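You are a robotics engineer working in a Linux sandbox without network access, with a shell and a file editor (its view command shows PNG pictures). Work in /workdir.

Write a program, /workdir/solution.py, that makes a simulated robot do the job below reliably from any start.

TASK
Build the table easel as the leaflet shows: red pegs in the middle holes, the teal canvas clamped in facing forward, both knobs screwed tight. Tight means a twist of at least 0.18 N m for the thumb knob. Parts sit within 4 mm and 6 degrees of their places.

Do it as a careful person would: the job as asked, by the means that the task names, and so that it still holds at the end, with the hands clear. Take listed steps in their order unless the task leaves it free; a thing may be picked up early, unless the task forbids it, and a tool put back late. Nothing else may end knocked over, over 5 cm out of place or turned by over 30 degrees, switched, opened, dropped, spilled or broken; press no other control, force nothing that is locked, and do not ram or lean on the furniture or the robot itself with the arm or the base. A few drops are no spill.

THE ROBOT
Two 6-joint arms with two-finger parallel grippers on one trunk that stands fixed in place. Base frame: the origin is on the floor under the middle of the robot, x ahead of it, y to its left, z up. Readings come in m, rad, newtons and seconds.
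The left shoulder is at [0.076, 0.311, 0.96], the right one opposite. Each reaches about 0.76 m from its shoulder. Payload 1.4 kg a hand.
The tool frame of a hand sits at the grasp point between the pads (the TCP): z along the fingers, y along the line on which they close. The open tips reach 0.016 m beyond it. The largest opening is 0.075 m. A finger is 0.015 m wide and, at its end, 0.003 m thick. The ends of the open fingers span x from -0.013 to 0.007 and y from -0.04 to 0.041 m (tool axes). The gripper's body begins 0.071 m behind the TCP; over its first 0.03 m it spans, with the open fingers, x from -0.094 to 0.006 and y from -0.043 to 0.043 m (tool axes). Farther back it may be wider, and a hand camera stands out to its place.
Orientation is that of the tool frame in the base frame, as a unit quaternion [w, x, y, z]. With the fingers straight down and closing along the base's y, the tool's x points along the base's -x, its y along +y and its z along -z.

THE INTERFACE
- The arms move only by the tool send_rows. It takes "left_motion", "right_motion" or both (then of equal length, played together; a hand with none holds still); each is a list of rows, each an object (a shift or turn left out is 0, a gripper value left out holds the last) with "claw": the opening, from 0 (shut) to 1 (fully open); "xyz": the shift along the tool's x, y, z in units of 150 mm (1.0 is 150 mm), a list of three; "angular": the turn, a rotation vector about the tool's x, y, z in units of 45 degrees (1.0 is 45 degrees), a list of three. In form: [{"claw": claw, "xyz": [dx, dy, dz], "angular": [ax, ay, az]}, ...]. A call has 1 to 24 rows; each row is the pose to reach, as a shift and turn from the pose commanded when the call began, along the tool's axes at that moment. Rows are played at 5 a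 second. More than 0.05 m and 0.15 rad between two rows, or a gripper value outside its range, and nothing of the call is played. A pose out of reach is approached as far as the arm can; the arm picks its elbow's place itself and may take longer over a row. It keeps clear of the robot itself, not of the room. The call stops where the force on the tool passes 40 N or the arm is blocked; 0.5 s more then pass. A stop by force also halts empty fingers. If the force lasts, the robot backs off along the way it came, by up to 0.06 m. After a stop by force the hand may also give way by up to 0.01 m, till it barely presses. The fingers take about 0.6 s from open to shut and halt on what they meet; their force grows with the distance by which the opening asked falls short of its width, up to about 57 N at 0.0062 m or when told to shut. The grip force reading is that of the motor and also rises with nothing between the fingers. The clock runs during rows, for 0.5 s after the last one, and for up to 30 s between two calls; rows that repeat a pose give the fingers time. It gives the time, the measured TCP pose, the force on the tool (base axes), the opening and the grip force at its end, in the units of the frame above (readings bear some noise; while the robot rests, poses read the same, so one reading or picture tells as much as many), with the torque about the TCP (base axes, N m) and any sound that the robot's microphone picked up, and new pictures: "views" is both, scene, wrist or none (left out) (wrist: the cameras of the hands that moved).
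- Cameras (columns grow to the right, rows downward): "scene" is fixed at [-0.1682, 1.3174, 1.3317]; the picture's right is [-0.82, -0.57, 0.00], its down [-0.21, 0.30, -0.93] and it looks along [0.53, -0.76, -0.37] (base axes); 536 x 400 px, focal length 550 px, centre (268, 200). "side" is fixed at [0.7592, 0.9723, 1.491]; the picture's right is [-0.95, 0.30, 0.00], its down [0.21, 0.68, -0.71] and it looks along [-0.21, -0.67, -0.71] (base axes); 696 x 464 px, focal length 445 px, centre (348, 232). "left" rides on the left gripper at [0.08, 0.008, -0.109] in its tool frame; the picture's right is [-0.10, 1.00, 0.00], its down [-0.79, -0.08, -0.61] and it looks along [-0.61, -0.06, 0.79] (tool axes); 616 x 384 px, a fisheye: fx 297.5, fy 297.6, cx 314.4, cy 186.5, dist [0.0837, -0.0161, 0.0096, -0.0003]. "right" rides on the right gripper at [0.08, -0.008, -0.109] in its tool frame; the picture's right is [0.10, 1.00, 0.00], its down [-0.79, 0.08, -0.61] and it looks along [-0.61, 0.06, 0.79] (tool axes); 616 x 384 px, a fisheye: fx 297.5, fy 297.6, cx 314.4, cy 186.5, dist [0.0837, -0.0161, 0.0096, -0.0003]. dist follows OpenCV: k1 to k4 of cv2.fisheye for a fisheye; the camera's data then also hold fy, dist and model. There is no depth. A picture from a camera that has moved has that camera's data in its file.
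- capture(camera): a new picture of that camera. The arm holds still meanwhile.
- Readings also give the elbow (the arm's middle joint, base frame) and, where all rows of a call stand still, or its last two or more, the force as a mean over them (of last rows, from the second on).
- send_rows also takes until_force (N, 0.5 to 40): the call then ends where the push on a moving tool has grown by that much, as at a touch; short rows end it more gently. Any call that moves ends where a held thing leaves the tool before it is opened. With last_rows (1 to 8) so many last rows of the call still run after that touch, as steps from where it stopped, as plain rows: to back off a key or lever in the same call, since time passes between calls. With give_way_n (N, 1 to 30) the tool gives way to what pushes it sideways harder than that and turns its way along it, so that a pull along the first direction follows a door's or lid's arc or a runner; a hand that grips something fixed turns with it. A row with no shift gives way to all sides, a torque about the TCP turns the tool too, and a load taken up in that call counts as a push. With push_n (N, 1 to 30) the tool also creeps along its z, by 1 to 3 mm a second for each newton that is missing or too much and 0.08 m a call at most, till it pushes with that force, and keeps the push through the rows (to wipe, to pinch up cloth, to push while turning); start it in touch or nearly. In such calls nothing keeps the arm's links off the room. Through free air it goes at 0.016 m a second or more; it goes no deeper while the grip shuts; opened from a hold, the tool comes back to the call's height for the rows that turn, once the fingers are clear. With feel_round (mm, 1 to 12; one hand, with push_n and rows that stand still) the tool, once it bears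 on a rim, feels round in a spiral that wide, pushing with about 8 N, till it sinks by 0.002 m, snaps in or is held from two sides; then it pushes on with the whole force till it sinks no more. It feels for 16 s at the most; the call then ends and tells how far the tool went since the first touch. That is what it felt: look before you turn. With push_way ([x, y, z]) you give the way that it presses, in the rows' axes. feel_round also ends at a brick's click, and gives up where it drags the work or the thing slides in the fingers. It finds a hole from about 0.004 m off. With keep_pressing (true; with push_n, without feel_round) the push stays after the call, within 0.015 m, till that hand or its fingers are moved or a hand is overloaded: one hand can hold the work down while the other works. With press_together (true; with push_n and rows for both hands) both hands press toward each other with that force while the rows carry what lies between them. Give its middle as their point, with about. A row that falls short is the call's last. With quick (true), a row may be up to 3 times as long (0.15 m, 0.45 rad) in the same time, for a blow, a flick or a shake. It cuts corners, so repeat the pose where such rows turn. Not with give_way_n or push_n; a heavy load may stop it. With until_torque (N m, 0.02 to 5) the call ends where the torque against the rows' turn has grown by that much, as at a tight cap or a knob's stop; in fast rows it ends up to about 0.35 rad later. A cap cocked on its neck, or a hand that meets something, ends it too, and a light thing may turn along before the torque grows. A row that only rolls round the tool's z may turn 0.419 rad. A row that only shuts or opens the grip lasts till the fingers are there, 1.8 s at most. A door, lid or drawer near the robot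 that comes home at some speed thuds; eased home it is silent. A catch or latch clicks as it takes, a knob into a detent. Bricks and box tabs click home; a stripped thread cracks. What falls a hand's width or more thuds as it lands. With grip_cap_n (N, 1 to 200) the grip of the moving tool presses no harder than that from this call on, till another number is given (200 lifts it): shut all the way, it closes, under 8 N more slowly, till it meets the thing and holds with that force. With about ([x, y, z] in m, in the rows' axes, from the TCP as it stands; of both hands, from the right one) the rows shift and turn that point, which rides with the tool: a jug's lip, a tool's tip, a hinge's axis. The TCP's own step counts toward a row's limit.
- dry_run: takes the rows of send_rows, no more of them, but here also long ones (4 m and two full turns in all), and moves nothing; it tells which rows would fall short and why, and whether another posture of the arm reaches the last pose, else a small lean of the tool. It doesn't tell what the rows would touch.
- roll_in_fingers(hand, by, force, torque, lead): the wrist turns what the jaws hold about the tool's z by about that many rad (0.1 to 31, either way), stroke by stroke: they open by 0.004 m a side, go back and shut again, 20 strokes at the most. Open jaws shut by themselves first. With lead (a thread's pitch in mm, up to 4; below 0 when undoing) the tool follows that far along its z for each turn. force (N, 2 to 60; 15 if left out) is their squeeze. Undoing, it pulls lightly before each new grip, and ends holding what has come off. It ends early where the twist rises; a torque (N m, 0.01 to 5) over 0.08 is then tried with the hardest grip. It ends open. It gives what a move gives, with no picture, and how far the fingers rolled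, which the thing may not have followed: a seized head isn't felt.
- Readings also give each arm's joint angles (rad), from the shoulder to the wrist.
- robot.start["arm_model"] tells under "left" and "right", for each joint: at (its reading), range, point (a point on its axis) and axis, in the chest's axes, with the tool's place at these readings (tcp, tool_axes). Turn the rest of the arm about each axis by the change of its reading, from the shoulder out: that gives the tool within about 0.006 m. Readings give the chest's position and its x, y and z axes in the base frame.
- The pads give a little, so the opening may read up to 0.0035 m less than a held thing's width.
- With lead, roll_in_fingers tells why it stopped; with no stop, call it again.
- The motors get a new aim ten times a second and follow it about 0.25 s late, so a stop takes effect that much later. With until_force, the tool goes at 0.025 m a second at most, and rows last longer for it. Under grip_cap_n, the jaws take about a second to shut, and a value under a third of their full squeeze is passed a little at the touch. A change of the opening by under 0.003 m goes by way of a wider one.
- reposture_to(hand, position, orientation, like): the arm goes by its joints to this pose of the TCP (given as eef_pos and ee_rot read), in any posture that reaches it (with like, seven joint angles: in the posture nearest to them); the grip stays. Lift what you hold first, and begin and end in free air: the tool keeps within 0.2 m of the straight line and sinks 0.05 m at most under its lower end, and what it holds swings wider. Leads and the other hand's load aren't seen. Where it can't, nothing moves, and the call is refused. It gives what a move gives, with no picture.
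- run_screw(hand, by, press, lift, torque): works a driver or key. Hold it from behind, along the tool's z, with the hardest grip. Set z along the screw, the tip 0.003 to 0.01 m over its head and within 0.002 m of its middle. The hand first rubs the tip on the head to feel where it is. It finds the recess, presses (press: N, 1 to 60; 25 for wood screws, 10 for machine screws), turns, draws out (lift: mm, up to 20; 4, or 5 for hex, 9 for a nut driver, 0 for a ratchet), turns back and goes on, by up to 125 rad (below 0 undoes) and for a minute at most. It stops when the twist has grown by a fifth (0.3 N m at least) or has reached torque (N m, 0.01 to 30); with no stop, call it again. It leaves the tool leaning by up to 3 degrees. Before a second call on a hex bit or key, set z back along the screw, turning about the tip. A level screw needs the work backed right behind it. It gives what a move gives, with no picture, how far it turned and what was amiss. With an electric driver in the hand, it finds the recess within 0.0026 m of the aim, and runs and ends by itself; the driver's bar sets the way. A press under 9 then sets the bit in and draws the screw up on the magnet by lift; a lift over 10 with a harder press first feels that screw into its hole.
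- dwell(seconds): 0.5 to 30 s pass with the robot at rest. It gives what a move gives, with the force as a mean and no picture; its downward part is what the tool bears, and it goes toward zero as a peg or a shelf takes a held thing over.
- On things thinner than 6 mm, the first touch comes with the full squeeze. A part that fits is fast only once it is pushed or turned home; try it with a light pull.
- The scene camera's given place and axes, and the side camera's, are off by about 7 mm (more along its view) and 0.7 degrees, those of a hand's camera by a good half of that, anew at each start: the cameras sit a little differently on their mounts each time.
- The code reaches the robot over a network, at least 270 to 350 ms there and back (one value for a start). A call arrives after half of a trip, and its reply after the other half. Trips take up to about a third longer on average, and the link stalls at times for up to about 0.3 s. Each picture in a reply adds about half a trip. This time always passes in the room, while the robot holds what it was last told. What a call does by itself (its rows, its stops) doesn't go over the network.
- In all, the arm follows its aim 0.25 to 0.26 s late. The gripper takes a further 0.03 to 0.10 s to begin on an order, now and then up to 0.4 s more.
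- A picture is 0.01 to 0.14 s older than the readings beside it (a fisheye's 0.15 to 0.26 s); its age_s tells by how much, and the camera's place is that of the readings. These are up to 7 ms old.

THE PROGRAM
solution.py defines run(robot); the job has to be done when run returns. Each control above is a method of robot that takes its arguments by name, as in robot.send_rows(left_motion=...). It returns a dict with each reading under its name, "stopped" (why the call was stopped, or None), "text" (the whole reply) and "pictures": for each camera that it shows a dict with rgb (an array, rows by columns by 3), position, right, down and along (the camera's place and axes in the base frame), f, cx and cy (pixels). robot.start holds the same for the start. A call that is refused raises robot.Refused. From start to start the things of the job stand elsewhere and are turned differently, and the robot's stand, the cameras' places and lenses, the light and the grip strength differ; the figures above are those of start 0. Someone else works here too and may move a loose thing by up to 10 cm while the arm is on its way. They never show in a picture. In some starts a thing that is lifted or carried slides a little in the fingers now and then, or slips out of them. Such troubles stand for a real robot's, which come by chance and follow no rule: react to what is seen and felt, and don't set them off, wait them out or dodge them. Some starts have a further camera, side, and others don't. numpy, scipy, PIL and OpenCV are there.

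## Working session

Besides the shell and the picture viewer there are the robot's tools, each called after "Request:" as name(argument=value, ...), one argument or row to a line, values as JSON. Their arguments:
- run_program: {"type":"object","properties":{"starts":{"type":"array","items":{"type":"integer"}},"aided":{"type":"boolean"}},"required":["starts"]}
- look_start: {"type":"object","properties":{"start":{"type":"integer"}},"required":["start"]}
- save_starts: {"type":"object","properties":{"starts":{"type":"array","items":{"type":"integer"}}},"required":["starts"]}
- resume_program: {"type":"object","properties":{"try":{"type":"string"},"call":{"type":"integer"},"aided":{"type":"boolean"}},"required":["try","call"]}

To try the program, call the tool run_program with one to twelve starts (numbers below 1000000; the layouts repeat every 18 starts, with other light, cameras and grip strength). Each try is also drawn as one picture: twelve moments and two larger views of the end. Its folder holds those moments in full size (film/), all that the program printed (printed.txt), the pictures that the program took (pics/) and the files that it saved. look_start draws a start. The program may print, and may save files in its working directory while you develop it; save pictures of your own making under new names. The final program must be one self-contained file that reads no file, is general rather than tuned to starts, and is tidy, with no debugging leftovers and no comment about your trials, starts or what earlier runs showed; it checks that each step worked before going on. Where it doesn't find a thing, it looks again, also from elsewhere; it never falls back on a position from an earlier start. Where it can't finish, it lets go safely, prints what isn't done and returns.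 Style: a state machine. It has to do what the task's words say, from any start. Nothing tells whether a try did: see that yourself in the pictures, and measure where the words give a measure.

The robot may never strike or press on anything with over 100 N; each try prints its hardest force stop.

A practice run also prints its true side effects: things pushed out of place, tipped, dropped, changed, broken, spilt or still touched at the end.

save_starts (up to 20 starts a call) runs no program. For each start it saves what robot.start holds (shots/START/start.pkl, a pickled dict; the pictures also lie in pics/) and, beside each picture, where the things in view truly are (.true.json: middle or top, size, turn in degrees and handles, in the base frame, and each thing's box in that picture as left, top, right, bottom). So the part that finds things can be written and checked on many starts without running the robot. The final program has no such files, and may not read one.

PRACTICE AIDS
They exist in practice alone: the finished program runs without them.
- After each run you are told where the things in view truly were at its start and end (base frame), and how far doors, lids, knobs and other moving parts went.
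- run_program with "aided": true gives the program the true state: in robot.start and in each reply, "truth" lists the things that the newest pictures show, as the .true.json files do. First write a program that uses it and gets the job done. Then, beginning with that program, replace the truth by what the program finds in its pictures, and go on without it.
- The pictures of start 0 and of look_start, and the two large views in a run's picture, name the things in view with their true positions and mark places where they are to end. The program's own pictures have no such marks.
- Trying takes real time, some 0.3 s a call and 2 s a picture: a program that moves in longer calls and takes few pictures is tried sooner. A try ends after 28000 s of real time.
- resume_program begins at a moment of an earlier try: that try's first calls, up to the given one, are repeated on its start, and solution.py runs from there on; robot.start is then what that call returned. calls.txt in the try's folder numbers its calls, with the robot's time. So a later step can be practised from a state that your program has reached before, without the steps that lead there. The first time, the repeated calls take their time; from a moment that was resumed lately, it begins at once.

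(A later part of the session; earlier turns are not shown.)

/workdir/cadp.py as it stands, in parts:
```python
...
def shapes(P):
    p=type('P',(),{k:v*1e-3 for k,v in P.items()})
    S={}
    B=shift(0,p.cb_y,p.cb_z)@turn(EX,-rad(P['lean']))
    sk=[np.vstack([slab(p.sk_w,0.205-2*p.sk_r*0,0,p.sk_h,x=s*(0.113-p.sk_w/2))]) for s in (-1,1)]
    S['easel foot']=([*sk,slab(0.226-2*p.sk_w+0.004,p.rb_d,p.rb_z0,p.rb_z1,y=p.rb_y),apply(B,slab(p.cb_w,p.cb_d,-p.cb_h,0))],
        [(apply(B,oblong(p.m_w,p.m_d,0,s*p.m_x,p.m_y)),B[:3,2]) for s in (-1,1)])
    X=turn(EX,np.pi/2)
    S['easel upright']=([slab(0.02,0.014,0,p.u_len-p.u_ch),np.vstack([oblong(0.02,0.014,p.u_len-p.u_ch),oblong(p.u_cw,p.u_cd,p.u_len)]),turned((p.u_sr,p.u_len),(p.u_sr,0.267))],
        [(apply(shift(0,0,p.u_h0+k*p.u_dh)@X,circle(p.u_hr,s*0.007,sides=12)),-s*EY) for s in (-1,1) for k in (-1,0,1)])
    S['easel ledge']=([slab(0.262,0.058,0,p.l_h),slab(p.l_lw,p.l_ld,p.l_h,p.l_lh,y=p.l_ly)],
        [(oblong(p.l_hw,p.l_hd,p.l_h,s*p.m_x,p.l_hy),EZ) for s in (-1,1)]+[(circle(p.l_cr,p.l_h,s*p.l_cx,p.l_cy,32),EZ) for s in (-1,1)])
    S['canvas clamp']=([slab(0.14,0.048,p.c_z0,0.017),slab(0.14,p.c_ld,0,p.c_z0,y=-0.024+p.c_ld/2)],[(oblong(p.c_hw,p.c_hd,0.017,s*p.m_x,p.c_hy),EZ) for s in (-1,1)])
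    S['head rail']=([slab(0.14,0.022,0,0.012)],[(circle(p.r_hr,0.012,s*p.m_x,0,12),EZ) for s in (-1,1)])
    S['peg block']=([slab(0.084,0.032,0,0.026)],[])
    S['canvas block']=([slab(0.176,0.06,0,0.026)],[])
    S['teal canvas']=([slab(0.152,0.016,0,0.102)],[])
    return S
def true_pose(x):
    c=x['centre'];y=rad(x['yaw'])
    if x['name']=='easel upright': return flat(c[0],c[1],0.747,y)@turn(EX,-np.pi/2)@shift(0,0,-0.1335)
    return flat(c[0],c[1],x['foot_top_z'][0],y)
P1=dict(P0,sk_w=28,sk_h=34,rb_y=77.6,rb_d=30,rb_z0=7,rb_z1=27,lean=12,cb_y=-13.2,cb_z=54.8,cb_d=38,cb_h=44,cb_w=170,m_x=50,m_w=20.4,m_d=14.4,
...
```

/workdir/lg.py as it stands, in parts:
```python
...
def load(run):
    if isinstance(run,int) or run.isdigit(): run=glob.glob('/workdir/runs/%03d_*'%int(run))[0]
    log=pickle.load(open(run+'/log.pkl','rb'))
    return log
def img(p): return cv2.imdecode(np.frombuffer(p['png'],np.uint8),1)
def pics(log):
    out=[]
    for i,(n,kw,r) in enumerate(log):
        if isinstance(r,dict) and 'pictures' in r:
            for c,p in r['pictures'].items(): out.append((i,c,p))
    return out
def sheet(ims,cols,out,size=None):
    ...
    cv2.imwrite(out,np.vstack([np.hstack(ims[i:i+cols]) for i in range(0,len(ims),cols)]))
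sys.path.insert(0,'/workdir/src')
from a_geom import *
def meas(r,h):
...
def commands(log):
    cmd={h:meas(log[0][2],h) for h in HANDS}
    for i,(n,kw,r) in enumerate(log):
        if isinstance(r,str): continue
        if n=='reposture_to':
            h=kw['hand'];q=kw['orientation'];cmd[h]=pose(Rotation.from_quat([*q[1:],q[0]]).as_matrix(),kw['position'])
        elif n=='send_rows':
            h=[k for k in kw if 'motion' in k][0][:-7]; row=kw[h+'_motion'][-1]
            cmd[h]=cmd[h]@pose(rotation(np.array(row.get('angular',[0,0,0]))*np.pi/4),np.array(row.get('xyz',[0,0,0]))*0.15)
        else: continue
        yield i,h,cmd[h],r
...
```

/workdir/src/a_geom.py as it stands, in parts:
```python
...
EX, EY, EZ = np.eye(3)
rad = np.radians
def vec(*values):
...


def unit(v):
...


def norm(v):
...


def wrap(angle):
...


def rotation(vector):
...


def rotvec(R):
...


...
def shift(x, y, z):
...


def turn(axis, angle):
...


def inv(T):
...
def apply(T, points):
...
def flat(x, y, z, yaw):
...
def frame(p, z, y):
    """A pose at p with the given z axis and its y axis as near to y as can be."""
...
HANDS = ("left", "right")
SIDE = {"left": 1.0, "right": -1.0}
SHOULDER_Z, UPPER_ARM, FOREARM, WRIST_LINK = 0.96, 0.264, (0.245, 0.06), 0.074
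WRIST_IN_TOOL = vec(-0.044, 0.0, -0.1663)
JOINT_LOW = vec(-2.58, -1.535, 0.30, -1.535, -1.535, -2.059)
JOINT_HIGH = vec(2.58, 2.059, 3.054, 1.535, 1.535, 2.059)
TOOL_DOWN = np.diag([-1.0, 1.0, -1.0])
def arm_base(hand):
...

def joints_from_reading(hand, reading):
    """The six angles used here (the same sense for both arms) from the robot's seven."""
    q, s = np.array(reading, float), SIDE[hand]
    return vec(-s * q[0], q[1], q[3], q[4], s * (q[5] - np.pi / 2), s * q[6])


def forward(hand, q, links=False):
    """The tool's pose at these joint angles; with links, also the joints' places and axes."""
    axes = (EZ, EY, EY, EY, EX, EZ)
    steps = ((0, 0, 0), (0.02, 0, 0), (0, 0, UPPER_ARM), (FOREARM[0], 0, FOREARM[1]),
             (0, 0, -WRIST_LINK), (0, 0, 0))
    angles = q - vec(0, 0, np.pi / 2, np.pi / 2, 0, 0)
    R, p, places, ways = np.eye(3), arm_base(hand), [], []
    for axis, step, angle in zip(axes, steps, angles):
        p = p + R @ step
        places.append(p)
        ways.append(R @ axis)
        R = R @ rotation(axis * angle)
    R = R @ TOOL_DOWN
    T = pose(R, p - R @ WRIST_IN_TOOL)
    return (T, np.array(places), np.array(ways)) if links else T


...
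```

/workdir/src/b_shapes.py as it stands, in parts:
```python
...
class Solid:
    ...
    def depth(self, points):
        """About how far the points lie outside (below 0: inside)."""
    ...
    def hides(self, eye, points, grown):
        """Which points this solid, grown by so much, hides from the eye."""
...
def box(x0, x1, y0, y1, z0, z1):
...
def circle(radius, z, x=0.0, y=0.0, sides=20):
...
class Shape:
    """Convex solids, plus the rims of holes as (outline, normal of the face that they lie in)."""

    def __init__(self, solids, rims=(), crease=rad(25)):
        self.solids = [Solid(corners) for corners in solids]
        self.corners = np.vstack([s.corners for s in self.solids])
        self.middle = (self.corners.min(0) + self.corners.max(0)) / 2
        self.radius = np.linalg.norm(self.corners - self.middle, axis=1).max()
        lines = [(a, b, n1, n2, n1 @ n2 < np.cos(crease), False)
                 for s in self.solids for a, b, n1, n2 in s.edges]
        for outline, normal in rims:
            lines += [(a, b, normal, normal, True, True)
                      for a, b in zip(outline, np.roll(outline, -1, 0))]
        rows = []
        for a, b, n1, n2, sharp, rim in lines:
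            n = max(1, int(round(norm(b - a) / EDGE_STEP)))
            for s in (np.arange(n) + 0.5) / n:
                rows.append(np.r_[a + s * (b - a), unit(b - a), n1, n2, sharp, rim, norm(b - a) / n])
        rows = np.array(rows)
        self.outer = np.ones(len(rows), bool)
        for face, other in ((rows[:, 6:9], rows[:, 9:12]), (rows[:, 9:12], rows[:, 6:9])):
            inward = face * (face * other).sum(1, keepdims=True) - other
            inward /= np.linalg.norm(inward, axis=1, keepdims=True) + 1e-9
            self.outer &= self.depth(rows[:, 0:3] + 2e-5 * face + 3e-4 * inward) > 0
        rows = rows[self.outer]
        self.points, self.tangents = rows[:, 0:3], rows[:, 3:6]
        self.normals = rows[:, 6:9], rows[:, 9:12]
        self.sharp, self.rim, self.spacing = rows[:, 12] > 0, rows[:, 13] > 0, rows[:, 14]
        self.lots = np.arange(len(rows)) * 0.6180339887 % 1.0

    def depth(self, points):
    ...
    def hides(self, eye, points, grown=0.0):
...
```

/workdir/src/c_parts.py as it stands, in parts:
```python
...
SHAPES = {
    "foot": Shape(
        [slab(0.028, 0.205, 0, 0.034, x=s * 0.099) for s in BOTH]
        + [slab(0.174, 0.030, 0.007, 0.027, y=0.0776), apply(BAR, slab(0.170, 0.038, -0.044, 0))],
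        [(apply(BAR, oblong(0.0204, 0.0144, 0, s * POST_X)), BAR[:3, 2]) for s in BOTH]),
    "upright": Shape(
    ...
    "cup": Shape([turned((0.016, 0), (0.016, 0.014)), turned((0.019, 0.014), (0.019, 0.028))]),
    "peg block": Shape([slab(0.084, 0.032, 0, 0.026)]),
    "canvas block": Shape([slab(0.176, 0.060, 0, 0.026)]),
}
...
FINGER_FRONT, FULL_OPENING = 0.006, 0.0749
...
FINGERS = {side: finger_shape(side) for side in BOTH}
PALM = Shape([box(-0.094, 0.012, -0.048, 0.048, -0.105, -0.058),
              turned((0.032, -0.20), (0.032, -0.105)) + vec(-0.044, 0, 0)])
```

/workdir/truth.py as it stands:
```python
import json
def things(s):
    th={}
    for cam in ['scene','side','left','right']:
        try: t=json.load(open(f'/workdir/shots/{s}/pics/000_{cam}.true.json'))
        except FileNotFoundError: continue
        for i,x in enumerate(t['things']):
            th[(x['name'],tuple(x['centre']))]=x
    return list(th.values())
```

View /workdir/tmp/a.png

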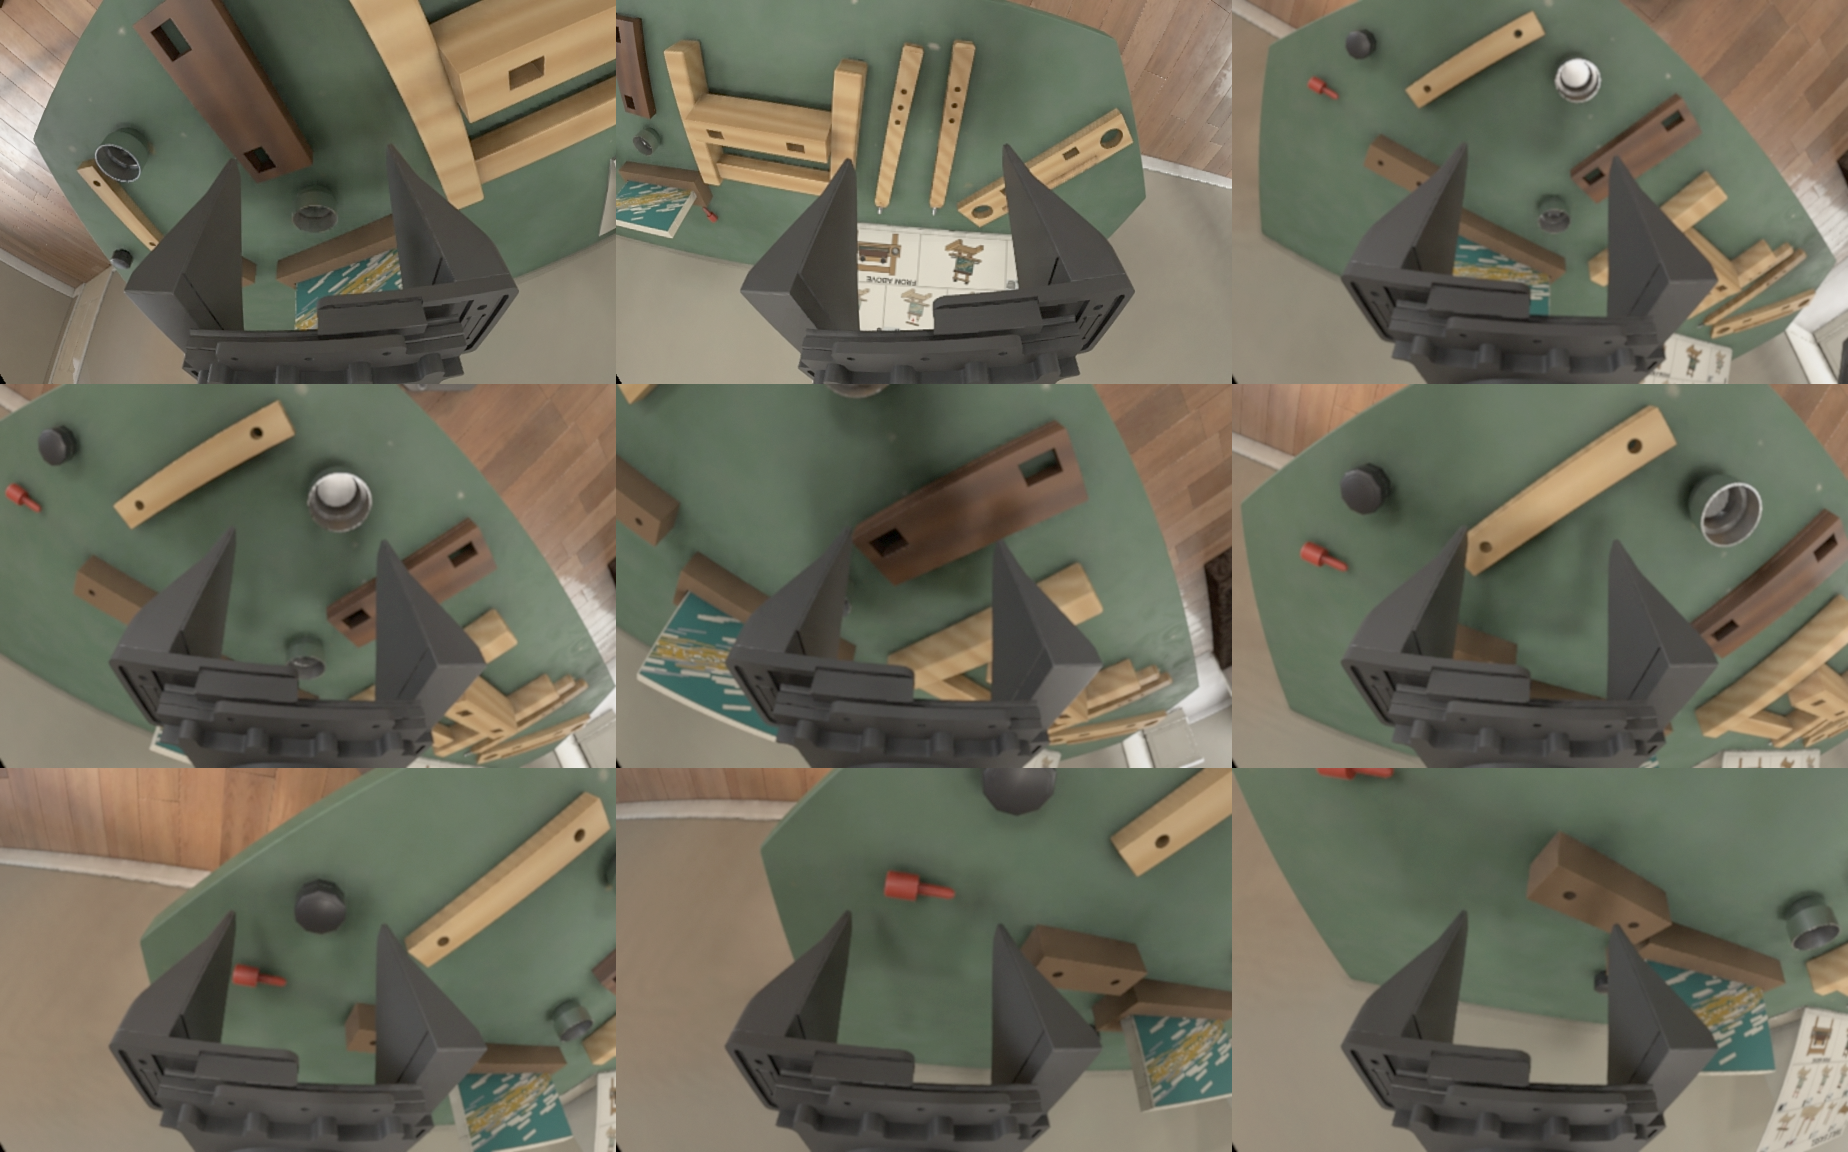

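```bash
cd /workdir && cp src/a_geom.py tmp/a_geom_old.py && python3 - <<'E'
s=open('src/a_geom.py').read()
i=s.index('def forward(hand')
s=s[:i]+'''def axis_turns(axis, angles):
    """Rotation matrices about the x, y or z axis (0, 1, 2) for an array of angles."""
    R = np.zeros(np.shape(angles) + (3, 3))
    i, j = (axis + 1) % 3, (axis + 2) % 3
    R[..., axis, axis] = 1
    R[..., i, i] = R[..., j, j] = np.cos(angles)
    R[..., j, i], R[..., i, j] = np.sin(angles), -np.sin(angles)
    return R


def forward(hand, q, links=False):
    """The tool's pose at these joint angles (one set or many); with links, also the joints'
    places and axes."""
    steps = ((0, 0, 0), (0.02, 0, 0), (0, 0, UPPER_ARM), (FOREARM[0], 0, FOREARM[1]),
             (0, 0, -WRIST_LINK), (0, 0, 0))
    angles = q - vec(0, 0, np.pi / 2, np.pi / 2, 0, 0)
    R, p, places, ways = axis_turns(2, 0 * angles[..., 0]), arm_base(hand), [], []
    for k, (axis, step) in enumerate(zip((2, 1, 1, 1, 0, 2), steps)):
        p = p + R @ step
        places.append(p)
        ways.append(R[..., axis])
        R = R @ axis_turns(axis, angles[..., k])
    T = np.zeros(R.shape[:-2] + (4, 4))
    T[..., :3, :3] = R @ TOOL_DOWN
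    T[..., :3, 3], T[..., 3, 3] = p - T[..., :3, :3] @ WRIST_IN_TOOL, 1
    return (T, np.stack(places, -2), np.stack(ways, -2)) if links else T


def inverse(hand, T):
    """Joint angles for a tool pose (one or many), and how far the elbow is from stretched
    (below 0: out of reach)."""
    x, y, z = np.moveaxis(T[..., :3, :3] @ WRIST_IN_TOOL + T[..., :3, 3] - arm_base(hand), -1, 0)
    q0 = np.arctan2(y, x)
    M = axis_turns(2, -q0) @ T[..., :3, :3] @ TOOL_DOWN
    pitch = np.arctan2(M[..., 0, 2], M[..., 2, 2])
    q4 = -np.arcsin(np.clip(M[..., 1, 2], -1, 1))
    q5 = np.arctan2(M[..., 1, 0], M[..., 1, 1])
    r = np.hypot(x, y) - 0.02 + WRIST_LINK * np.sin(pitch)
    h = z + WRIST_LINK * np.cos(pitch)
    fore, kink = np.hypot(*FOREARM), np.arctan2(FOREARM[1], FOREARM[0])
    cos_bend = (r * r + h * h - UPPER_ARM ** 2 - fore ** 2) / (2 * UPPER_ARM * fore)
    bend = np.arccos(np.clip(cos_bend, -1, 1))
    q1 = np.arctan2(r, h) - np.arctan2(fore * np.sin(bend), UPPER_ARM + fore * np.cos(bend))
    q2 = bend + kink
    q = np.stack([q0, q1, q2, wrap(pitch - q1 - q2 + np.pi), q4, q5], -1)
    return q, bend - np.maximum(cos_bend - 1, 0)


def joint_room(q):
    """How far the joints keep from their limits."""
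    return np.minimum(q - JOINT_LOW, JOINT_HIGH - q).min(-1)
'''
s=s.replace('''def joints_from_reading(hand, reading):
    """The six angles used here (the same sense for both arms) from the robot's seven."""
    q, s = np.array(reading, float), SIDE[hand]
    return vec(-s * q[0], q[1], q[3], q[4], s * (q[5] - np.pi / 2), s * q[6])


''','')
open('src/a_geom.py','w').write(s)
s=open('lg.py').read()
s+='''
def joints_from_reading(hand, reading):
    q, s = np.array(reading, float), SIDE[hand]
    return vec(-s * q[0], q[1], q[3], q[4], s * (q[5] - np.pi / 2), s * q[6])
'''
open('lg.py','w').write(s)
s=open('src/c_parts.py').read()
s=s.replace("box(-0.094, 0.012, -0.048, 0.048, -0.105, -0.058)","box(-0.094, 0.007, -0.048, 0.048, -0.105, -0.063)")
open('src/c_parts.py','w').write(s)
E
cat > src/d_vision.py <<'E'
from c_parts import *

# ---------------------------------------------------------------- pictures

# Colours as log(red / green), log(blue / green) and log(brightness), all against the table's:
# the middle and the spread of each.
COLOURS = {
    "table": ((0.0, 0.0, 0.0), (0.045, 0.05, 0.7)),
    "wood": ((0.42, -0.17, 0.4), (0.09, 0.09, 0.7)),
    "brown": ((0.43, -0.07, -0.35), (0.07, 0.08, 0.45)),
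    "maroon": ((0.51, -0.01, -0.2), (0.09, 0.09, 0.6)),
    "red": ((1.1, 0.05, -0.2), (0.25, 0.15, 0.7)),
    "black": ((0.19, 0.18, -0.75), (0.08, 0.09, 0.5)),
    "steel": ((0.17, 0.15, -0.1), (0.08, 0.09, 1.0)),
    "teal": ((-0.55, 0.12, -0.1), (0.25, 0.12, 0.6)),
    "white": ((0.24, 0.15, 0.7), (0.08, 0.09, 0.35)),
}
USUAL_TABLE_COLOUR = vec(-0.2, -0.2, 5.5)


class View:
    """A picture of a hand's camera, with what the robot read when it was taken."""

    def __init__(self, hand, picture, mount, table_colour):
        self.hand = hand
        self.focal = vec(picture["f"], picture.get("fy", picture["f"]))
        self.centre, self.lens = vec(picture["cx"], picture["cy"]), np.array(picture["dist"], float)
        self.q = inverse(hand, camera_pose(picture) @ inv(mount))[0]
        self.image = cv2.GaussianBlur(np.array(picture["rgb"], np.float32), (0, 0), 0.6)
        self.size = vec(*self.image.shape[1::-1])
        red, green, blue = np.moveaxis(cv2.GaussianBlur(self.image, (0, 0), 0.5) + 4, 2, 0)
        tints = np.log(np.dstack([red / green, blue / green, red + green + blue]))
        table = (np.abs(tints[..., :2] - table_colour[:2]).max(2) < 0.13) & (tints[..., 0] < -0.05)
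        self.table_colour = np.median(tints[table], 0) if table.mean() > 0.03 else table_colour
        self.tints = tints - np.float32(self.table_colour)
        self.likenesses = {}

    def likeness(self, colours):
        """For each pixel, from 0 to 1, how well it fits one of these colours."""
        if colours not in self.likenesses:
            away = np.min([(((self.tints - np.float32(COLOURS[c][0])) / np.float32(COLOURS[c][1]))
                            ** 2).sum(2) for c in colours], axis=0)
            self.likenesses[colours] = np.minimum(2 * np.exp(-0.5 * away), 1)
        return self.likenesses[colours]

    def project(self, points):
        """Pixels of points that are given in the camera's frame."""
        off_axis = np.hypot(points[..., 0], points[..., 1]) + 1e-12
        t = np.minimum(np.arctan2(off_axis, points[..., 2]), 1.6)
        k, t2 = self.lens, t * t
        scale = t * (1 + t2 * (k[0] + t2 * (k[1] + t2 * (k[2] + t2 * k[3])))) / off_axis
        return self.centre + self.focal * points[..., :2] * scale[..., None]

    def inside(self, pixels, border=3):
        return ((pixels > border) & (pixels < self.size - 1 - border)).all(-1)

    def edge_peaks(self, pixels, normals, reach, colours, inner, outer):
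        """Along each normal, the likeliest edges within reach: their offsets and their scores.
        inner and outer tell whether the side before it has these colours and the side beyond
        it others."""
        steps = np.arange(-reach - 3, reach + 3.01, 0.5)
        line = pixels[:, None] + steps[:, None] * normals[:, None]
        across = normals[:, None, ::-1] * vec(-1, 1)
        before, middle, after = (sample(self.image, line + k * across, cv2.INTER_CUBIC)
                                 for k in (-1.2, 0, 1.2))
        profile = (before + middle + after) / 3
        slope = np.linalg.norm(profile[:, 6:-4] - profile[:, 4:-6], axis=2)
        askew = np.linalg.norm(after - before, axis=2)[:, 5:-5] / 2.4
        strength = (slope - askew) / (profile[:, 5:-5].mean(2) + 30)
        like = sample(self.likeness(colours), line)
        score = np.clip((strength - 0.02) / 0.09, 0, 1)
        score *= 1 - inner[:, None] * 0.85 * (1 - np.maximum(like[:, :-10], like[:, 2:-8]))
        score *= 1 - outer[:, None] * 0.7 * np.minimum(like[:, 10:], like[:, 8:-2])
        a, b, c = slope[:, :-2], slope[:, 1:-1], slope[:, 2:]
        score = np.where((b >= a) & (b > c) & self.inside(line[:, 6:-6], 1), score[:, 1:-1], 0)
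        offset = steps[6:-6] + np.clip(0.25 * (a - c) / np.minimum(a - 2 * b + c, -1e-9), -0.5, 0.5)
        best = np.argsort(-score, axis=1)[:, :2 + int(reach / 6)]
        return np.take_along_axis(offset, best, 1), np.take_along_axis(score, best, 1)


def sample(image, pixels, how=cv2.INTER_LINEAR):
    return cv2.remap(image, pixels.astype(np.float32), None, how, borderMode=cv2.BORDER_REPLICATE)


def camera_pose(picture):
    u, _, vt = np.linalg.svd(np.column_stack([picture[k] for k in ("right", "down", "along")]))
    return pose(u @ vt, picture["position"])


def hidden(eye, points, placed, grown):
    """Which points lie behind one of the placed shapes, given as (shape, pose)."""
    result = np.zeros(len(points), bool)
    rays = points - eye
    lengths = (rays ** 2).sum(1)
    for shape, T in placed:
        toward = apply(T, shape.middle) - eye
        nearest = np.clip(rays @ toward / lengths, 0, 1)[:, None] * rays - toward
        near = np.flatnonzero(((nearest ** 2).sum(1) < (shape.radius + grown) ** 2) & ~result)
        if len(near):
            back = inv(T)
            result[near] = shape.hides(apply(back, eye), apply(back, points[near]), grown)
    return result


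# ---------------------------------------------------------------- fitting a shape to a picture's edges

class Outline:
    """The edges of a placed shape that a camera should see, as short search lines."""

    def __init__(self, view, camera, shape, T, pivot, others, alike):
        to_camera, eye = inv(camera) @ T, camera[:3, 3]
        k, points, outward, contour = shape.edges_seen_from(apply(inv(T), eye))
        seen = apply(to_camera, points)
        pixels = view.project(seen)
        run = (view.project(seen + 1e-5 * shape.tangents[k] @ to_camera[:3, :3].T) - pixels) / 1e-5
        length = np.linalg.norm(run, axis=1) * shape.spacing[k]
        spacing = np.clip(length.sum() / 260, 2.0, 7.0)
        use = np.flatnonzero(shape.lots[k] < length / spacing)
        use = use[~shape.hides(apply(inv(T), eye), shape.points[k[use]], -0.0003)]
        self.whole = len(use)
        use = use[view.inside(pixels[use]) & (seen[use, 2] > 0.015)]
        use = use[~hidden(eye, apply(T, points[use]), others, 0.0015)]
        k, seen, self.pixels, run = k[use], seen[use], pixels[use], run[use]
        points, outward = apply(T, points[use]), outward[use] @ T[:3, :3].T
        normals = run[:, ::-1] * vec(-1, 1) / (np.linalg.norm(run, axis=1, keepdims=True) + 1e-9)
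        slope = np.stack([((view.project(seen + 1e-5 * e) - self.pixels) * normals).sum(1)
                          for e in camera[:3, :3]], 1) / 1e-5
        sign = np.where((slope * outward).sum(1) < 0, -1.0, 1.0)[:, None]
        self.normals, slope = normals * sign, slope * sign
        self.jacobian = np.hstack([slope, np.cross(points - pivot, slope)])
        beyond = eye + 6 * (points + 0.002 * outward - eye)
        self.contour, self.rim = contour[use], shape.rim[k]
        self.free = self.contour & ~hidden(eye, beyond, alike + [(shape, T)], 0.0)
        self.weight = np.where(self.free | self.rim, 1.0, 0.4) * np.minimum(spacing / 4, 1)
        self.scale = np.median(np.linalg.norm(slope, axis=1)) if len(use) else 1.0

    def search(self, view, reach, colours):
        inner = np.where(self.contour | self.rim, 1.0, 0.6)
        self.offsets, self.scores = view.edge_peaks(self.pixels, self.normals, reach, colours,
                                                    inner, self.free * 1.0)

    def agreement(self, motions, blur):
        """For each motion, line and edge found there, how well the moved line meets that edge."""
        misses = (motions @ self.jacobian.T)[..., None] - self.offsets
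        return self.scores * np.exp(-0.5 * np.minimum((misses / blur) ** 2, 30))

    def best_motion(self, start, spread, blurs, random):
        """The likeliest small motion of the shape and its precision; the shape is expected at
        the motion start, with this covariance."""
        prior = np.linalg.inv(spread)

        def worth(motions, blur):
            fit = np.log(0.1 + self.agreement(motions, blur).sum(2)) @ self.weight
            return 0.5 * fit - 0.5 * (((motions - start) @ prior) * (motions - start)).sum(1)

        motions = np.zeros((1, 6))
        if blurs[0] > 1.5:
            draws = random.standard_normal((500, 6)) * random.uniform(0.3, 1.5, (500, 1))
            motions = np.vstack([motions, start + draws @ np.linalg.cholesky(spread).T])
            motions = motions[np.argsort(-worth(motions, blurs[0]))[:10]]
        J = self.jacobian
        for blur in blurs:
            share = self.agreement(motions, blur)
            share *= self.weight[:, None] / (0.1 + share.sum(2, keepdims=True)) / blur ** 2
            precision = (J.T * share.sum(2)[:, None]) @ J
            pull = (share * self.offsets).sum(2) @ J + prior @ start
            motions = np.linalg.solve(precision + prior, pull[..., None])[..., 0]
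        best = np.argmax(worth(motions, blurs[-1]))
        return motions[best], precision[best]


class Fit:
    """A shape's pose fitted to one picture. motion is how far it went from the expected pose
    (a shift of the pivot and a turn); quality is the share of its outline that was found."""

    def __init__(self, view, camera, shape, T, colours, spread, others, alike, random):
        self.pivot = pivot = apply(T, shape.middle)
        self.motion, self.precision = np.zeros(6), np.zeros((6, 6))
        self.quality = self.evidence = self.lines = self.share = 0.0
        doubt = None
        for _ in range(4):
            step = shift(*(pivot + self.motion[:3])) @ pose(rotation(self.motion[3:])) @ shift(*-pivot)
            outline = Outline(view, camera, shape, step @ T, pivot + self.motion[:3], others, alike)
            if len(outline.pixels) < 8:
                self.quality = self.evidence = self.lines = self.share = 0.0
                return
            J = outline.jacobian
            if doubt is None:
                doubt = np.percentile(np.sqrt(((J @ spread) * J).sum(1)), 80)
            finest = max(0.7, 0.0002 * outline.scale)
            outline.search(view, int(np.clip(2.5 * doubt + 2.5, 3, 45)), colours)
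            blurs = np.geomspace(np.clip(doubt / 2.5, 1.5 * finest, 7), finest, 6)
            motion, self.precision = outline.best_motion(-self.motion, spread, blurs, random)
            self.motion = self.motion + motion
            found = np.minimum(2 * outline.agreement(motion[None], 1.3 * finest)[0].max(1), 1)
            firm = outline.weight * np.where(outline.free | outline.rim, 1.0, 0.4)
            self.quality, self.evidence = found @ firm / firm.sum(), found @ firm
            self.lines, self.share = firm.sum(), len(found) / outline.whole
            doubt = np.percentile(np.abs(J @ motion), 90) / 6
            if doubt < 0.25:
                return
E
python3 - <<'E'
s=open('/workdir/src/b_shapes.py').read()
s=s.replace('''    def __init__(self, solids, rims=(), crease=rad(25)):
''','''    def __init__(self, solids, rims=(), crease=rad(25), bevel=0.0):
        self.bevel, self.rims = bevel, rims
''')
s=s.replace('''    """Convex solids, plus the rims of holes as (outline, normal of the face that they lie in)."""''','''    """Convex solids with edges rounded by the bevel, plus the rims of holes as (outline, normal
    of the face that they lie in).
    """''')
s=s.replace('''            lines += [(a, b, normal, normal, True, True)
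                      for a, b in zip(outline, np.roll(outline, -1, 0))]''','''            lines += [(a, b, normal, unit(outline.mean(0) - (a + b) / 2), True, True)
                      for a, b in zip(outline, np.roll(outline, -1, 0))]''')
s=s.replace('''            self.outer &= self.depth(rows[:, 0:3] + 2e-5 * face + 3e-4 * inward) > 0
''','''            self.outer &= self.depth(rows[:, 0:3] + 2e-5 * face + 3e-4 * inward) > 0
        self.outer |= rows[:, 13] > 0
''')
s+='''
    def edges_seen_from(self, eye):
        """The edge samples that face the eye: their numbers, where they appear, the way out of
        the solid there, and whether they lie on its contour."""
        first, second = self.normals
        a, b = (((eye - self.points) * n).sum(1, keepdims=True) for n in self.normals)
        contour = ((a > 0) != (b > 0))[:, 0] & ~self.rim
        k = np.flatnonzero(contour | self.sharp & (a > 0)[:, 0])
        first, second, a, b = first[k], second[k], a[k], b[k]
        outward = np.where(((a > 0) != (b > 0)), first * np.abs(b) + second * np.abs(a), first + second)
        outward /= np.linalg.norm(outward, axis=1, keepdims=True)
        corner = (first + second) / np.maximum(1 + (first * second).sum(1, keepdims=True), 0.5)
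        points = self.points[k] + self.bevel * (outward - corner) * ~self.rim[k, None]
        return k, points, np.where(self.rim[k, None], second, outward), contour[k]
'''
open('/workdir/src/b_shapes.py','w').write(s)
E
cat > src/e_belief.py <<'E'
from d_vision import *

# ---------------------------------------------------------------- what is believed about arms and parts

# Standard deviations of an arm's unknowns. Its joints truly stand off their readings by an offset,
# a gain, a sag under gravity and a play that changes with every move; its camera and its fingers
# sit a little off their places.
ARM_DOUBT = np.concatenate([
    vec(15, 30, 35, 45, 25, 30), vec(8, 10, 14, 10, 5, 4), vec(0, 2, 4, 12, 15, 12),
    vec(3.5, 2.5, 2.5, 3, 3, 3), vec(3, 3, 5, 12, 12, 12), vec(1, 1, 1, 6, 6, 6)]) * 1e-3
OFFSET, GAIN, SAG, PLAY, MOUNT, TIP = (slice(6 * k, 6 * k + 6) for k in range(6))
USUAL_JOINTS = vec(0, 0.6, 1.7, 0.5, 0, 0)
FIT_FLOOR = np.diag(vec(1.5e-4, 1.5e-4, 1.5e-4, 1.5e-3, 1.5e-3, 1.5e-3) ** 2)
MOST_BODIES = 20
GOOD_FIT = 0.62

PAINT = {"foot": ("wood",), "upright": ("wood",), "ledge": ("wood",), "rail": ("wood",),
         "clamp": ("maroon",), "peg": ("red",), "knob": ("black",), "cup": ("steel",),
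         "canvas": ("teal", "white", "wood"), "peg block": ("brown",), "canvas block": ("brown",),
         "leaflet": ("white",)}


def nudge(v):
    return pose(rotation(v[3:]), v[:3])


def lever(T, pivot):
    """Turns a small motion in the frame T into one of the pivot, along the base's axes."""
    R = T[:3, :3]
    return np.block([[R, np.cross(R.T, pivot - T[:3, 3]).T], [np.zeros((3, 3)), R]])


def gravity_torques(hand, q):
    T, places, ways = forward(hand, q, True)
    weights = ((12, places[..., 1:3, :].mean(-2)), (9, places[..., 2:4, :].mean(-2)),
               (5, places[..., 4, :]), (7, T[..., :3, :] @ vec(-0.04, 0, -0.1, 1)))
    torques = np.zeros(np.shape(q))
    for (weight, centre), last in zip(weights, (2, 3, 4, 6)):
        arm = np.cross(centre[..., None, :] - places, -weight * EZ)
        torques[..., :last] += (ways * arm).sum(-1)[..., :last]
    return torques - vec(0, 6, 3, 0, 0, 0)


class Arm:
    """An arm's readings, its last command and its errors as far as they are known."""

    def __init__(self, hand, first, mount):
        self.hand, self.mount = hand, mount
        self.slots = slice(first, first + len(ARM_DOUBT))
        self.errors = np.zeros(len(ARM_DOUBT))
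        self.q, self.opening, self.force = np.zeros(6), FULL_OPENING, np.zeros(3)
        self.table_colour = USUAL_TABLE_COLOUR
        self.command, self.bias = np.eye(4), np.zeros(6)

    def terms(self, q):
        return np.ones(6), q - USUAL_JOINTS, gravity_torques(self.hand, q), np.ones(6)

    def joint_errors(self, q):
        return sum(self.errors[part] * term
                   for part, term in zip((OFFSET, GAIN, SAG, PLAY), self.terms(q)))

    def links(self, q):
        T, places, ways = forward(self.hand, q + self.joint_errors(q), True)
        return T @ nudge(self.errors[TIP]), places, ways

    def tool(self, q=None):
        """Where the tool truly is at these readings."""
        return self.links(self.q if q is None else q)[0]

    def camera_in_tool(self):
        return self.mount @ nudge(self.errors[MOUNT])

    def solve(self, T):
        """The readings at which the tool is truly at T, and the room that the joints have there."""
        true, bend = inverse(self.hand, T @ inv(nudge(self.errors[TIP])))
        q = true - self.joint_errors(true - self.errors[OFFSET])
        return q, np.minimum(joint_room(q), bend - 0.1)

    def jacobian(self, pivot, with_mount):
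        """How a point of the tool (or of the camera) moves with this arm's errors."""
        T, places, ways = self.links(self.q)
        joints = np.vstack([np.cross(ways, pivot - places).T, ways.T])
        return np.hstack([joints * term for term in self.terms(self.q)]
                         + [lever(T @ self.camera_in_tool(), pivot) * with_mount, lever(T, pivot)])

    def gripper(self):
        T = self.tool()
        return [(PALM, T)] + [(FINGERS[s], T @ shift(0, s * self.opening / 2, 0)) for s in BOTH]


class Body:
    """A thing in the room: on the table (no parent), in a hand (an Arm) or on another body."""

    def __init__(self, kind, slots, T):
        self.kind, self.shape, self.slots = kind, SHAPES[kind], slots
        self.parent, self.local, self.built_in = None, T, False

    @property
    def pose(self):
        return frame_of(self.parent) @ self.local

    @property
    def middle(self):
        return apply(self.pose, self.shape.middle)


def frame_of(parent):
    if parent is None:
        return np.eye(4)
    return parent.tool() if isinstance(parent, Arm) else parent.pose


class Belief:
    """A Kalman filter over both arms' errors and the poses of all bodies."""

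    def __init__(self, mounts):
        n = len(ARM_DOUBT)
        self.arms = {hand: Arm(hand, k * n, mounts[hand]) for k, hand in enumerate(HANDS)}
        self.bodies = []
        self.spread = np.zeros((2 * n + 6 * MOST_BODIES,) * 2)
        self.random = np.random.default_rng(0)
        for arm in self.arms.values():
            self.reset(arm.slots, np.diag(ARM_DOUBT ** 2))

    def reset(self, slots, spread):
        self.spread[slots, :] = self.spread[:, slots] = 0
        self.spread[slots, slots] = spread

    def all(self, kind):
        return [body for body in self.bodies if body.kind == kind]

    def held(self, arm):
        return next((body for body in self.bodies if body.parent is arm), None)

    def add(self, kind, T, doubt):
        taken = [body.slots.start for body in self.bodies]
        first = next(k for k in range(2 * len(ARM_DOUBT), len(self.spread), 6) if k not in taken)
        self.bodies.append(Body(kind, slice(first, first + 6), T))
        self.put(self.bodies[-1], None, T, doubt)
        return self.bodies[-1]

    def put(self, body, parent, T, doubt):
        """Start anew with the body at T, carried by the parent. See loosen for the doubt."""
        body.parent, body.local = parent, inv(frame_of(parent)) @ T
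        self.reset(body.slots, 0)
        self.loosen(body, doubt)

    def loosen(self, body, doubt, axes=None):
        """Add doubt about a body's pose: three shifts and three turns about a frame's axes
        (the base's axes at the body's middle, unless a frame is given)."""
        axes = shift(*body.middle) if axes is None else axes
        A = np.linalg.solve(lever(body.pose, body.middle), lever(axes, body.middle))
        self.spread[body.slots, body.slots] += A @ np.diag(np.square(doubt)) @ A.T

    def arm_moved(self, arm, q):
        way = np.abs(q - arm.q).max()
        arm.q = q
        if way > 0.002:
            kept = 0.85 * np.exp(-way / 0.5)
            play = slice(arm.slots.start + PLAY.start, arm.slots.start + PLAY.stop)
            arm.errors[PLAY] *= kept
            self.spread[play, :] *= kept
            self.spread[:, play] *= kept
            self.spread[play, play] += np.diag((1 - kept ** 2) * ARM_DOUBT[PLAY] ** 2)

    def jacobian(self, thing, pivot, with_mount=False):
        """How a point that rides with a body or an arm moves with all the unknowns."""
        J = np.zeros((6, len(self.spread)))
        while isinstance(thing, Body):
            J[:, thing.slots] = lever(thing.pose, pivot)
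            thing = thing.parent
        if thing is not None:
            J[:, thing.slots] = thing.jacobian(pivot, with_mount)
        return J

    def doubt_between(self, a, b, point):
        """The covariance of how a stands to b, at this point."""
        J = self.jacobian(a, point) - self.jacobian(b, point)
        return J @ self.spread @ J.T

    def camera(self, view):
        arm = self.arms[view.hand]
        self.arm_moved(arm, view.q)
        return arm.tool() @ arm.camera_in_tool()

    def scenery(self, without=None):
        """Everything that may stand in a camera's way, as (shape, pose)."""
        return ([(body.shape, body.pose) for body in self.bodies if body is not without]
                + [part for arm in self.arms.values() for part in arm.gripper()])

    def fit(self, view, body):
        camera = self.camera(view)
        J = self.jacobian(body, body.middle) - self.jacobian(self.arms[view.hand], body.middle, True)
        alike = [(other.shape, other.pose) for other in self.bodies
                 if other is not body and set(PAINT[other.kind]) & set(PAINT[body.kind])]
        fit = Fit(view, camera, body.shape, body.pose, PAINT[body.kind],
                  J @ self.spread @ J.T + FIT_FLOOR, self.scenery(body), alike, self.random)
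        fit.jacobian = J
        return fit

    def learn(self, fit):
        link = self.spread @ fit.jacobian.T
        spread = fit.jacobian @ link + FIT_FLOOR
        change = link @ np.linalg.solve(spread, fit.motion)
        self.spread -= link @ np.linalg.solve(np.eye(6) + fit.precision @ spread, fit.precision) @ link.T
        self.spread = (self.spread + self.spread.T) / 2
        for arm in self.arms.values():
            arm.errors += change[arm.slots]
        for body in self.bodies:
            body.local = body.local @ nudge(change[body.slots])

    def observe(self, view, bodies):
        """Fit these bodies to the picture in turn and learn from the good fits."""
        fits = {}
        for body in bodies:
            fits[body] = fit = self.fit(view, body)
            if fit.quality > GOOD_FIT and fit.evidence > 6:
                self.learn(fit)
        return fits

    def seat_camera(self, view):
        """Learn from the open fingers' outlines how the camera sits on the hand."""
        arm = self.arms[view.hand]
        shape = Shape([solid.corners + s * arm.opening / 2 * EY
                       for s in BOTH for solid in FINGERS[s].solids], crease=np.pi)
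        camera, T = self.camera(view), arm.tool()
        pivot = apply(T, shape.middle)
        J = self.jacobian(arm, pivot) - self.jacobian(arm, pivot, True)
        fit = Fit(view, camera, shape, T, ("black", "steel"), J @ self.spread @ J.T + FIT_FLOOR,
                  [(PALM, T @ shift(0, 0, 0.008))], [], self.random)
        fit.jacobian = J
        if fit.quality > 0.5:
            self.learn(fit)
        return fit
E
cat > dev.py <<'E'
# offline helpers that work with the real modules
import sys; sys.path.insert(0,'/workdir/src')
from lg import *
from e_belief import *
from truth import things
import time
KIND={'easel foot':'foot','easel upright':'upright','stop peg':'peg','palette cup':'cup','easel ledge':'ledge','teal canvas':'canvas','canvas clamp':'clamp','head rail':'rail','thumb knob':'knob','peg block':'peg block','canvas block':'canvas block','easel leaflet':'leaflet'}
def true_pose(x):
    c=x['centre'];y=rad(x['yaw']);k=KIND[x['name']]
    if k=='upright': return flat(c[0],c[1],0.747,y)@turn(EX,-np.pi/2)@shift(0,0,-0.1335)
    if k=='peg': return flat(*c,y)@turn(EX,PEGSIGN*rad(x['tilt']))@shift(0,0,0.002)
    return flat(c[0],c[1],x['foot_top_z'][0],y)
PEGSIGN=-1
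def pic(p): return {**p,'rgb':img(p)[:,:,::-1]} if 'png' in p else p
def overlay(B,view,s=2,bodies=None,box=None,gamma=0.75,fingers=False):
    im=cv2.resize((255*(view.image[:,:,::-1]/255).clip(0,1)**gamma).astype(np.uint8),None,fx=s,fy=s,interpolation=cv2.INTER_CUBIC)
    C=B.camera(view); eye=C[:3,3]
    items=[(b.shape,b.pose,B.scenery(b)) for b in (bodies or B.bodies)]
    if fingers: items+=[(sh,T,[]) for sh,T in B.arms[view.hand].gripper()]
    for sh,T,oth in items:
        k,P,_,_=sh.edges_seen_from(apply(inv(T),eye)); P=P[~sh.hides(apply(inv(T),eye),sh.points[k],-0.0003)]; P=apply(T,P); P=P[~hidden(eye,P,oth,0)]
        Pc=apply(inv(C),P); Pc=Pc[Pc[:,2]>0.01]
        for u in (view.project(Pc)+.5)*s-.5:
            if 0<=u[0]<im.shape[1]-1 and 0<=u[1]<im.shape[0]-1: cv2.circle(im,(int(round(u[0])),int(round(u[1]))),1 if s>2.5 else 0,(255,255,0),-1)
    if box: im=im[int(box[1]*s):int(box[3]*s),int(box[0]*s):int(box[2]*s)]
    return im
def start_belief(r):
    B=Belief({h:inv(meas(r,h))@camera_pose(r['pictures'][h]) for h in HANDS})
    for h in HANDS: B.arms[h].q=inverse(h,meas(r,h))[0]
    return B
def view_of(B,h,p):
    a=B.arms[h]; v=View(h,pic(p),a.mount,a.table_colour); a.table_colour=v.table_colour; return v
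E
cat > t7.py <<'E'
from dev import *
log=load('runs/'+sys.argv[1]); r=log[0][2]
B=start_belief(r)
for x in things(0):
    if KIND[x['name']] in SHAPES: B.add(KIND[x['name']],true_pose(x),[0.005,0.005,2e-4,1e-3,1e-3,0.03])
for h in HANDS:
    v=view_of(B,h,r['pictures'][h]); f=B.seat_camera(v); print(h,f.quality,B.arms[h].errors[MOUNT]*1e3)
order=sorted(B.bodies,key=lambda b:-b.shape.radius if b.kind!='foot' else -1)
ims=[]
for i,h,p in pics(log):
    if h not in HANDS: continue
    if i>0:
        for hh in HANDS: B.arm_moved(B.arms[hh],inverse(hh,meas(log[i-1][2],hh))[0])
    t=time.time(); v=view_of(B,h,p); F=B.observe(v,order)
    print(i,h[0],'%.2fs'%(time.time()-t),' '.join('%s %.2f/%d'%(b.kind[:4],f.quality,f.lines) for b,f in F.items() if f.lines>0))
    if i in (0,9,91): ims.append(overlay(B,v,1.5,fingers=True))
for h in HANDS: print(B.arms[h].errors.reshape(6,6)*1e3)
for b,x in zip(B.bodies,[x for x in things(0) if KIND[x['name']] in SHAPES]): print(b.kind,(b.pose[:3,3]-true_pose(x)[:3,3])*1e3,np.degrees(rotvec(b.pose@inv(true_pose(x)))))
sheet(ims,2,'tmp/a.png')
E
export OMP_NUM_THREADS=1 OPENBLAS_NUM_THREADS=1; python3 t7.py 005_start0 | cut -c1-220 | awk 'NR<14 || NR%5==0 || NR>72'
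```

```text
left 0.7667565442714468 [   2.2   -0.1    2.2    3.3  -11.2   10.8]
right 0.7690550402121247 [  -0.5    2.1   -3.1    5.0   22.3   -7.3]
0 r 0.44s foot 0.81/92 ledg 0.97/55 upri 0.90/47 upri 0.78/71 canv 0.91/28 clam 0.94/56 rail 0.91/64 peg  0.86/40 cup 0.43/32 cup 0.28/15
0 l 0.66s foot 0.92/63 ledg 0.97/88 upri 0.91/74 upri 0.90/77 canv 0.82/14 canv 0.87/19 clam 0.72/61 rail 0.92/32 peg  0.91/23 cup 0.56/19 cup 0.64/16 peg 0.51/9 knob 0.61/11
3 l 0.56s foot 0.49/148 ledg 0.98/77 upri 0.94/69 upri 0.91/51 canv 0.93/30 canv 0.95/18 clam 0.62/77 rail 0.89/36 peg  0.89/24 cup 0.49/21 cup 0.53/21 peg 0.40/11 peg 0.32/8 knob 0.48/12
5 l 0.68s foot 0.94/160 ledg 0.98/88 upri 0.95/103 upri 0.78/104 canv 0.92/36 canv 0.90/43 clam 0.65/54 rail 0.90/42 peg  0.89/26 cup 0.48/25 cup 0.49/23 peg 0.71/6 peg 0.37/8 knob 0.55/15
7 l 0.52s foot 0.97/94 ledg 0.97/87 upri 0.93/59 upri 0.82/72 canv 0.92/38 canv 0.93/40 peg  0.89/26 cup 0.67/10 peg 0.47/8
9 l 0.56s foot 0.94/150 ledg 0.98/27 upri 0.93/46 upri 0.80/26 canv 0.78/15 canv 0.96/20 clam 0.74/77 rail 0.91/36 peg  0.89/16 cup 0.48/23 cup 0.50/20 peg 0.52/8 peg 0.40/10 knob 0.61/13
11 l 0.43s foot 0.93/156 ledg 0.97/115 upri 0.79/96 upri 0.91/82 canv 0.91/8 clam 0.77/92 rail 0.92/46 peg  0.92/23 cup 0.54/26 cup 0.44/17 peg 0.53/10 peg 0.36/10 knob 0.56/15
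13 l 0.48s foot 0.94/167 ledg 1.00/19 upri 0.85/95 upri 0.82/43 canv 0.94/27 canv 0.82/3 clam 0.68/21 rail 0.82/4 cup 0.19/11 peg 0.36/13
15 l 0.40s foot 0.93/134 ledg 0.98/76 upri 0.99/112 upri 0.76/111 clam 0.67/21 rail 0.87/13 cup 0.49/16
17 l 0.43s foot 0.95/157 upri 0.91/111 upri 0.84/34 canv 0.94/23 canv 0.78/4 clam 0.83/31 peg 0.43/13
19 l 0.44s foot 0.94/176 canv 0.98/42 canv 0.84/11 clam 0.47/39 cup 0.48/32
23 l 0.45s foot 0.95/160 ledg 1.00/12 upri 0.86/53 upri 0.75/23 clam 0.78/95 rail 0.97/38 peg  0.95/14 cup 0.62/19 cup 0.09/10
33 l 0.47s foot 0.88/64 ledg 0.91/125 upri 0.90/86 upri 0.92/114 canv 1.00/6
43 l 0.53s foot 0.92/149 upri 0.92/77 upri 0.98/74 canv 0.92/26 canv 0.98/28 peg 0.66/6
53 l 0.44s foot 0.98/81 ledg 0.98/133 upri 0.87/128 upri 0.95/132 canv 0.75/8 canv 0.78/44 peg 0.62/9
63 l 0.39s foot 0.96/147 upri 0.87/141 upri 0.98/90 canv 0.97/59 canv 0.81/21 peg  0.90/18 cup 0.47/30 peg 0.41/16
75 r 0.39s foot 0.87/120 ledg 0.76/80 upri 0.68/8 upri 0.63/55 canv 0.85/61 canv 0.87/66 peg  0.97/29 cup 0.62/21 knob 0.88/8
85 r 0.28s foot 0.95/86 canv 0.97/40 canv 0.85/44 clam 0.92/100 rail 0.81/56 cup 0.92/39 cup 0.63/42
95 r 0.34s foot 0.91/105 upri 0.84/17 canv 0.95/36 canv 0.92/48 clam 0.86/151 cup 0.37/40
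105 r 0.35s foot 0.92/142 ledg 0.65/14 upri 0.79/28 upri 0.70/23 canv 0.95/34 canv 0.71/20 clam 0.88/71 rail 0.87/30 cup 0.99/17 cup 0.63/33
115 r 0.43s foot 0.82/107 ledg 0.93/32 upri 1.00/15 upri 0.82/27 canv 0.93/37 canv 0.54/27 clam 0.85/105 rail 0.71/36 cup 0.13/22 cup 0.31/29 knob 0.52/17
125 r 0.49s foot 0.80/74 ledg 0.86/79 upri 0.87/25 upri 0.70/50 canv 0.90/52 canv 0.67/54 clam 0.90/128 peg  0.86/49 cup 0.63/21 cup 0.38/30
135 r 0.48s foot 0.83/142 ledg 0.76/69 upri 0.42/10 upri 0.66/57 clam 0.85/165 cup 0.52/51
[[   2.9    4.6   -7.4   37.3  -19.0  -12.6]
 [   1.5    5.7    8.9    4.6    1.1   -0.2]
 [   0.0    0.6    1.3    2.7  -12.5   -1.4]
 [   0.0   -0.0   -0.0    0.0   -0.1   -0.0]
 [   1.9   -0.2    2.1    2.1   -8.7   10.5]
 [   0.5    1.6   -1.7   -4.8   -7.3   -1.6]]
[[  -2.7    4.5    1.9   46.6  -10.4   32.2]
 [  -4.0    0.3    2.6    2.0    2.5   -0.2]
 [   0.0    1.0   -0.4    8.5   10.9   -0.4]
 [  -5.0    1.4    4.9    7.6    2.7    0.4]
 [  -0.2    2.1   -3.2    4.8   20.3   -7.2]
 [   0.7    0.5   -2.0    6.9   -1.8   -2.3]]
foot [  -7.5   -1.7    1.0] [   0.1    0.1   -0.1]
upright [  -5.9   -0.8    0.4] [   0.1    0.2   -0.0]
peg [   0.8   -5.6    0.0] [   0.0   -0.0   -0.1]
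cup [ -10.1   -2.8   -0.1] [  -0.0    0.0   -0.1]
upright [  -6.0    0.9    0.1] [   0.2    0.2   -0.3]
peg [   0.0    0.0    0.0] [   0.0    0.0    0.0]
cup [  -7.5   -2.8   -0.2] [   0.0   -0.0   -0.2]
ledge [  -4.2    0.5   -0.2] [  -0.0    0.1   -0.7]
canvas [  -7.2   -3.6   -0.1] [   0.0   -0.4   -0.4]
clamp [  -8.3   -2.2    0.2] [   0.0    0.0    0.1]
rail [  -9.4   -2.7    0.3] [  -0.1    0.0   -0.2]
knob [ -12.7   -4.9   -0.0] [   0.0    0.0    0.0]
knob [  -8.2   -8.9    0.0] [   0.0   -0.0    0.0]
peg block [  -8.7   -3.8   -0.3] [   0.0   -0.0   -0.3]
canvas block [  -7.6   -3.4   -0.4] [  -0.0   -0.2   -0.4]
```

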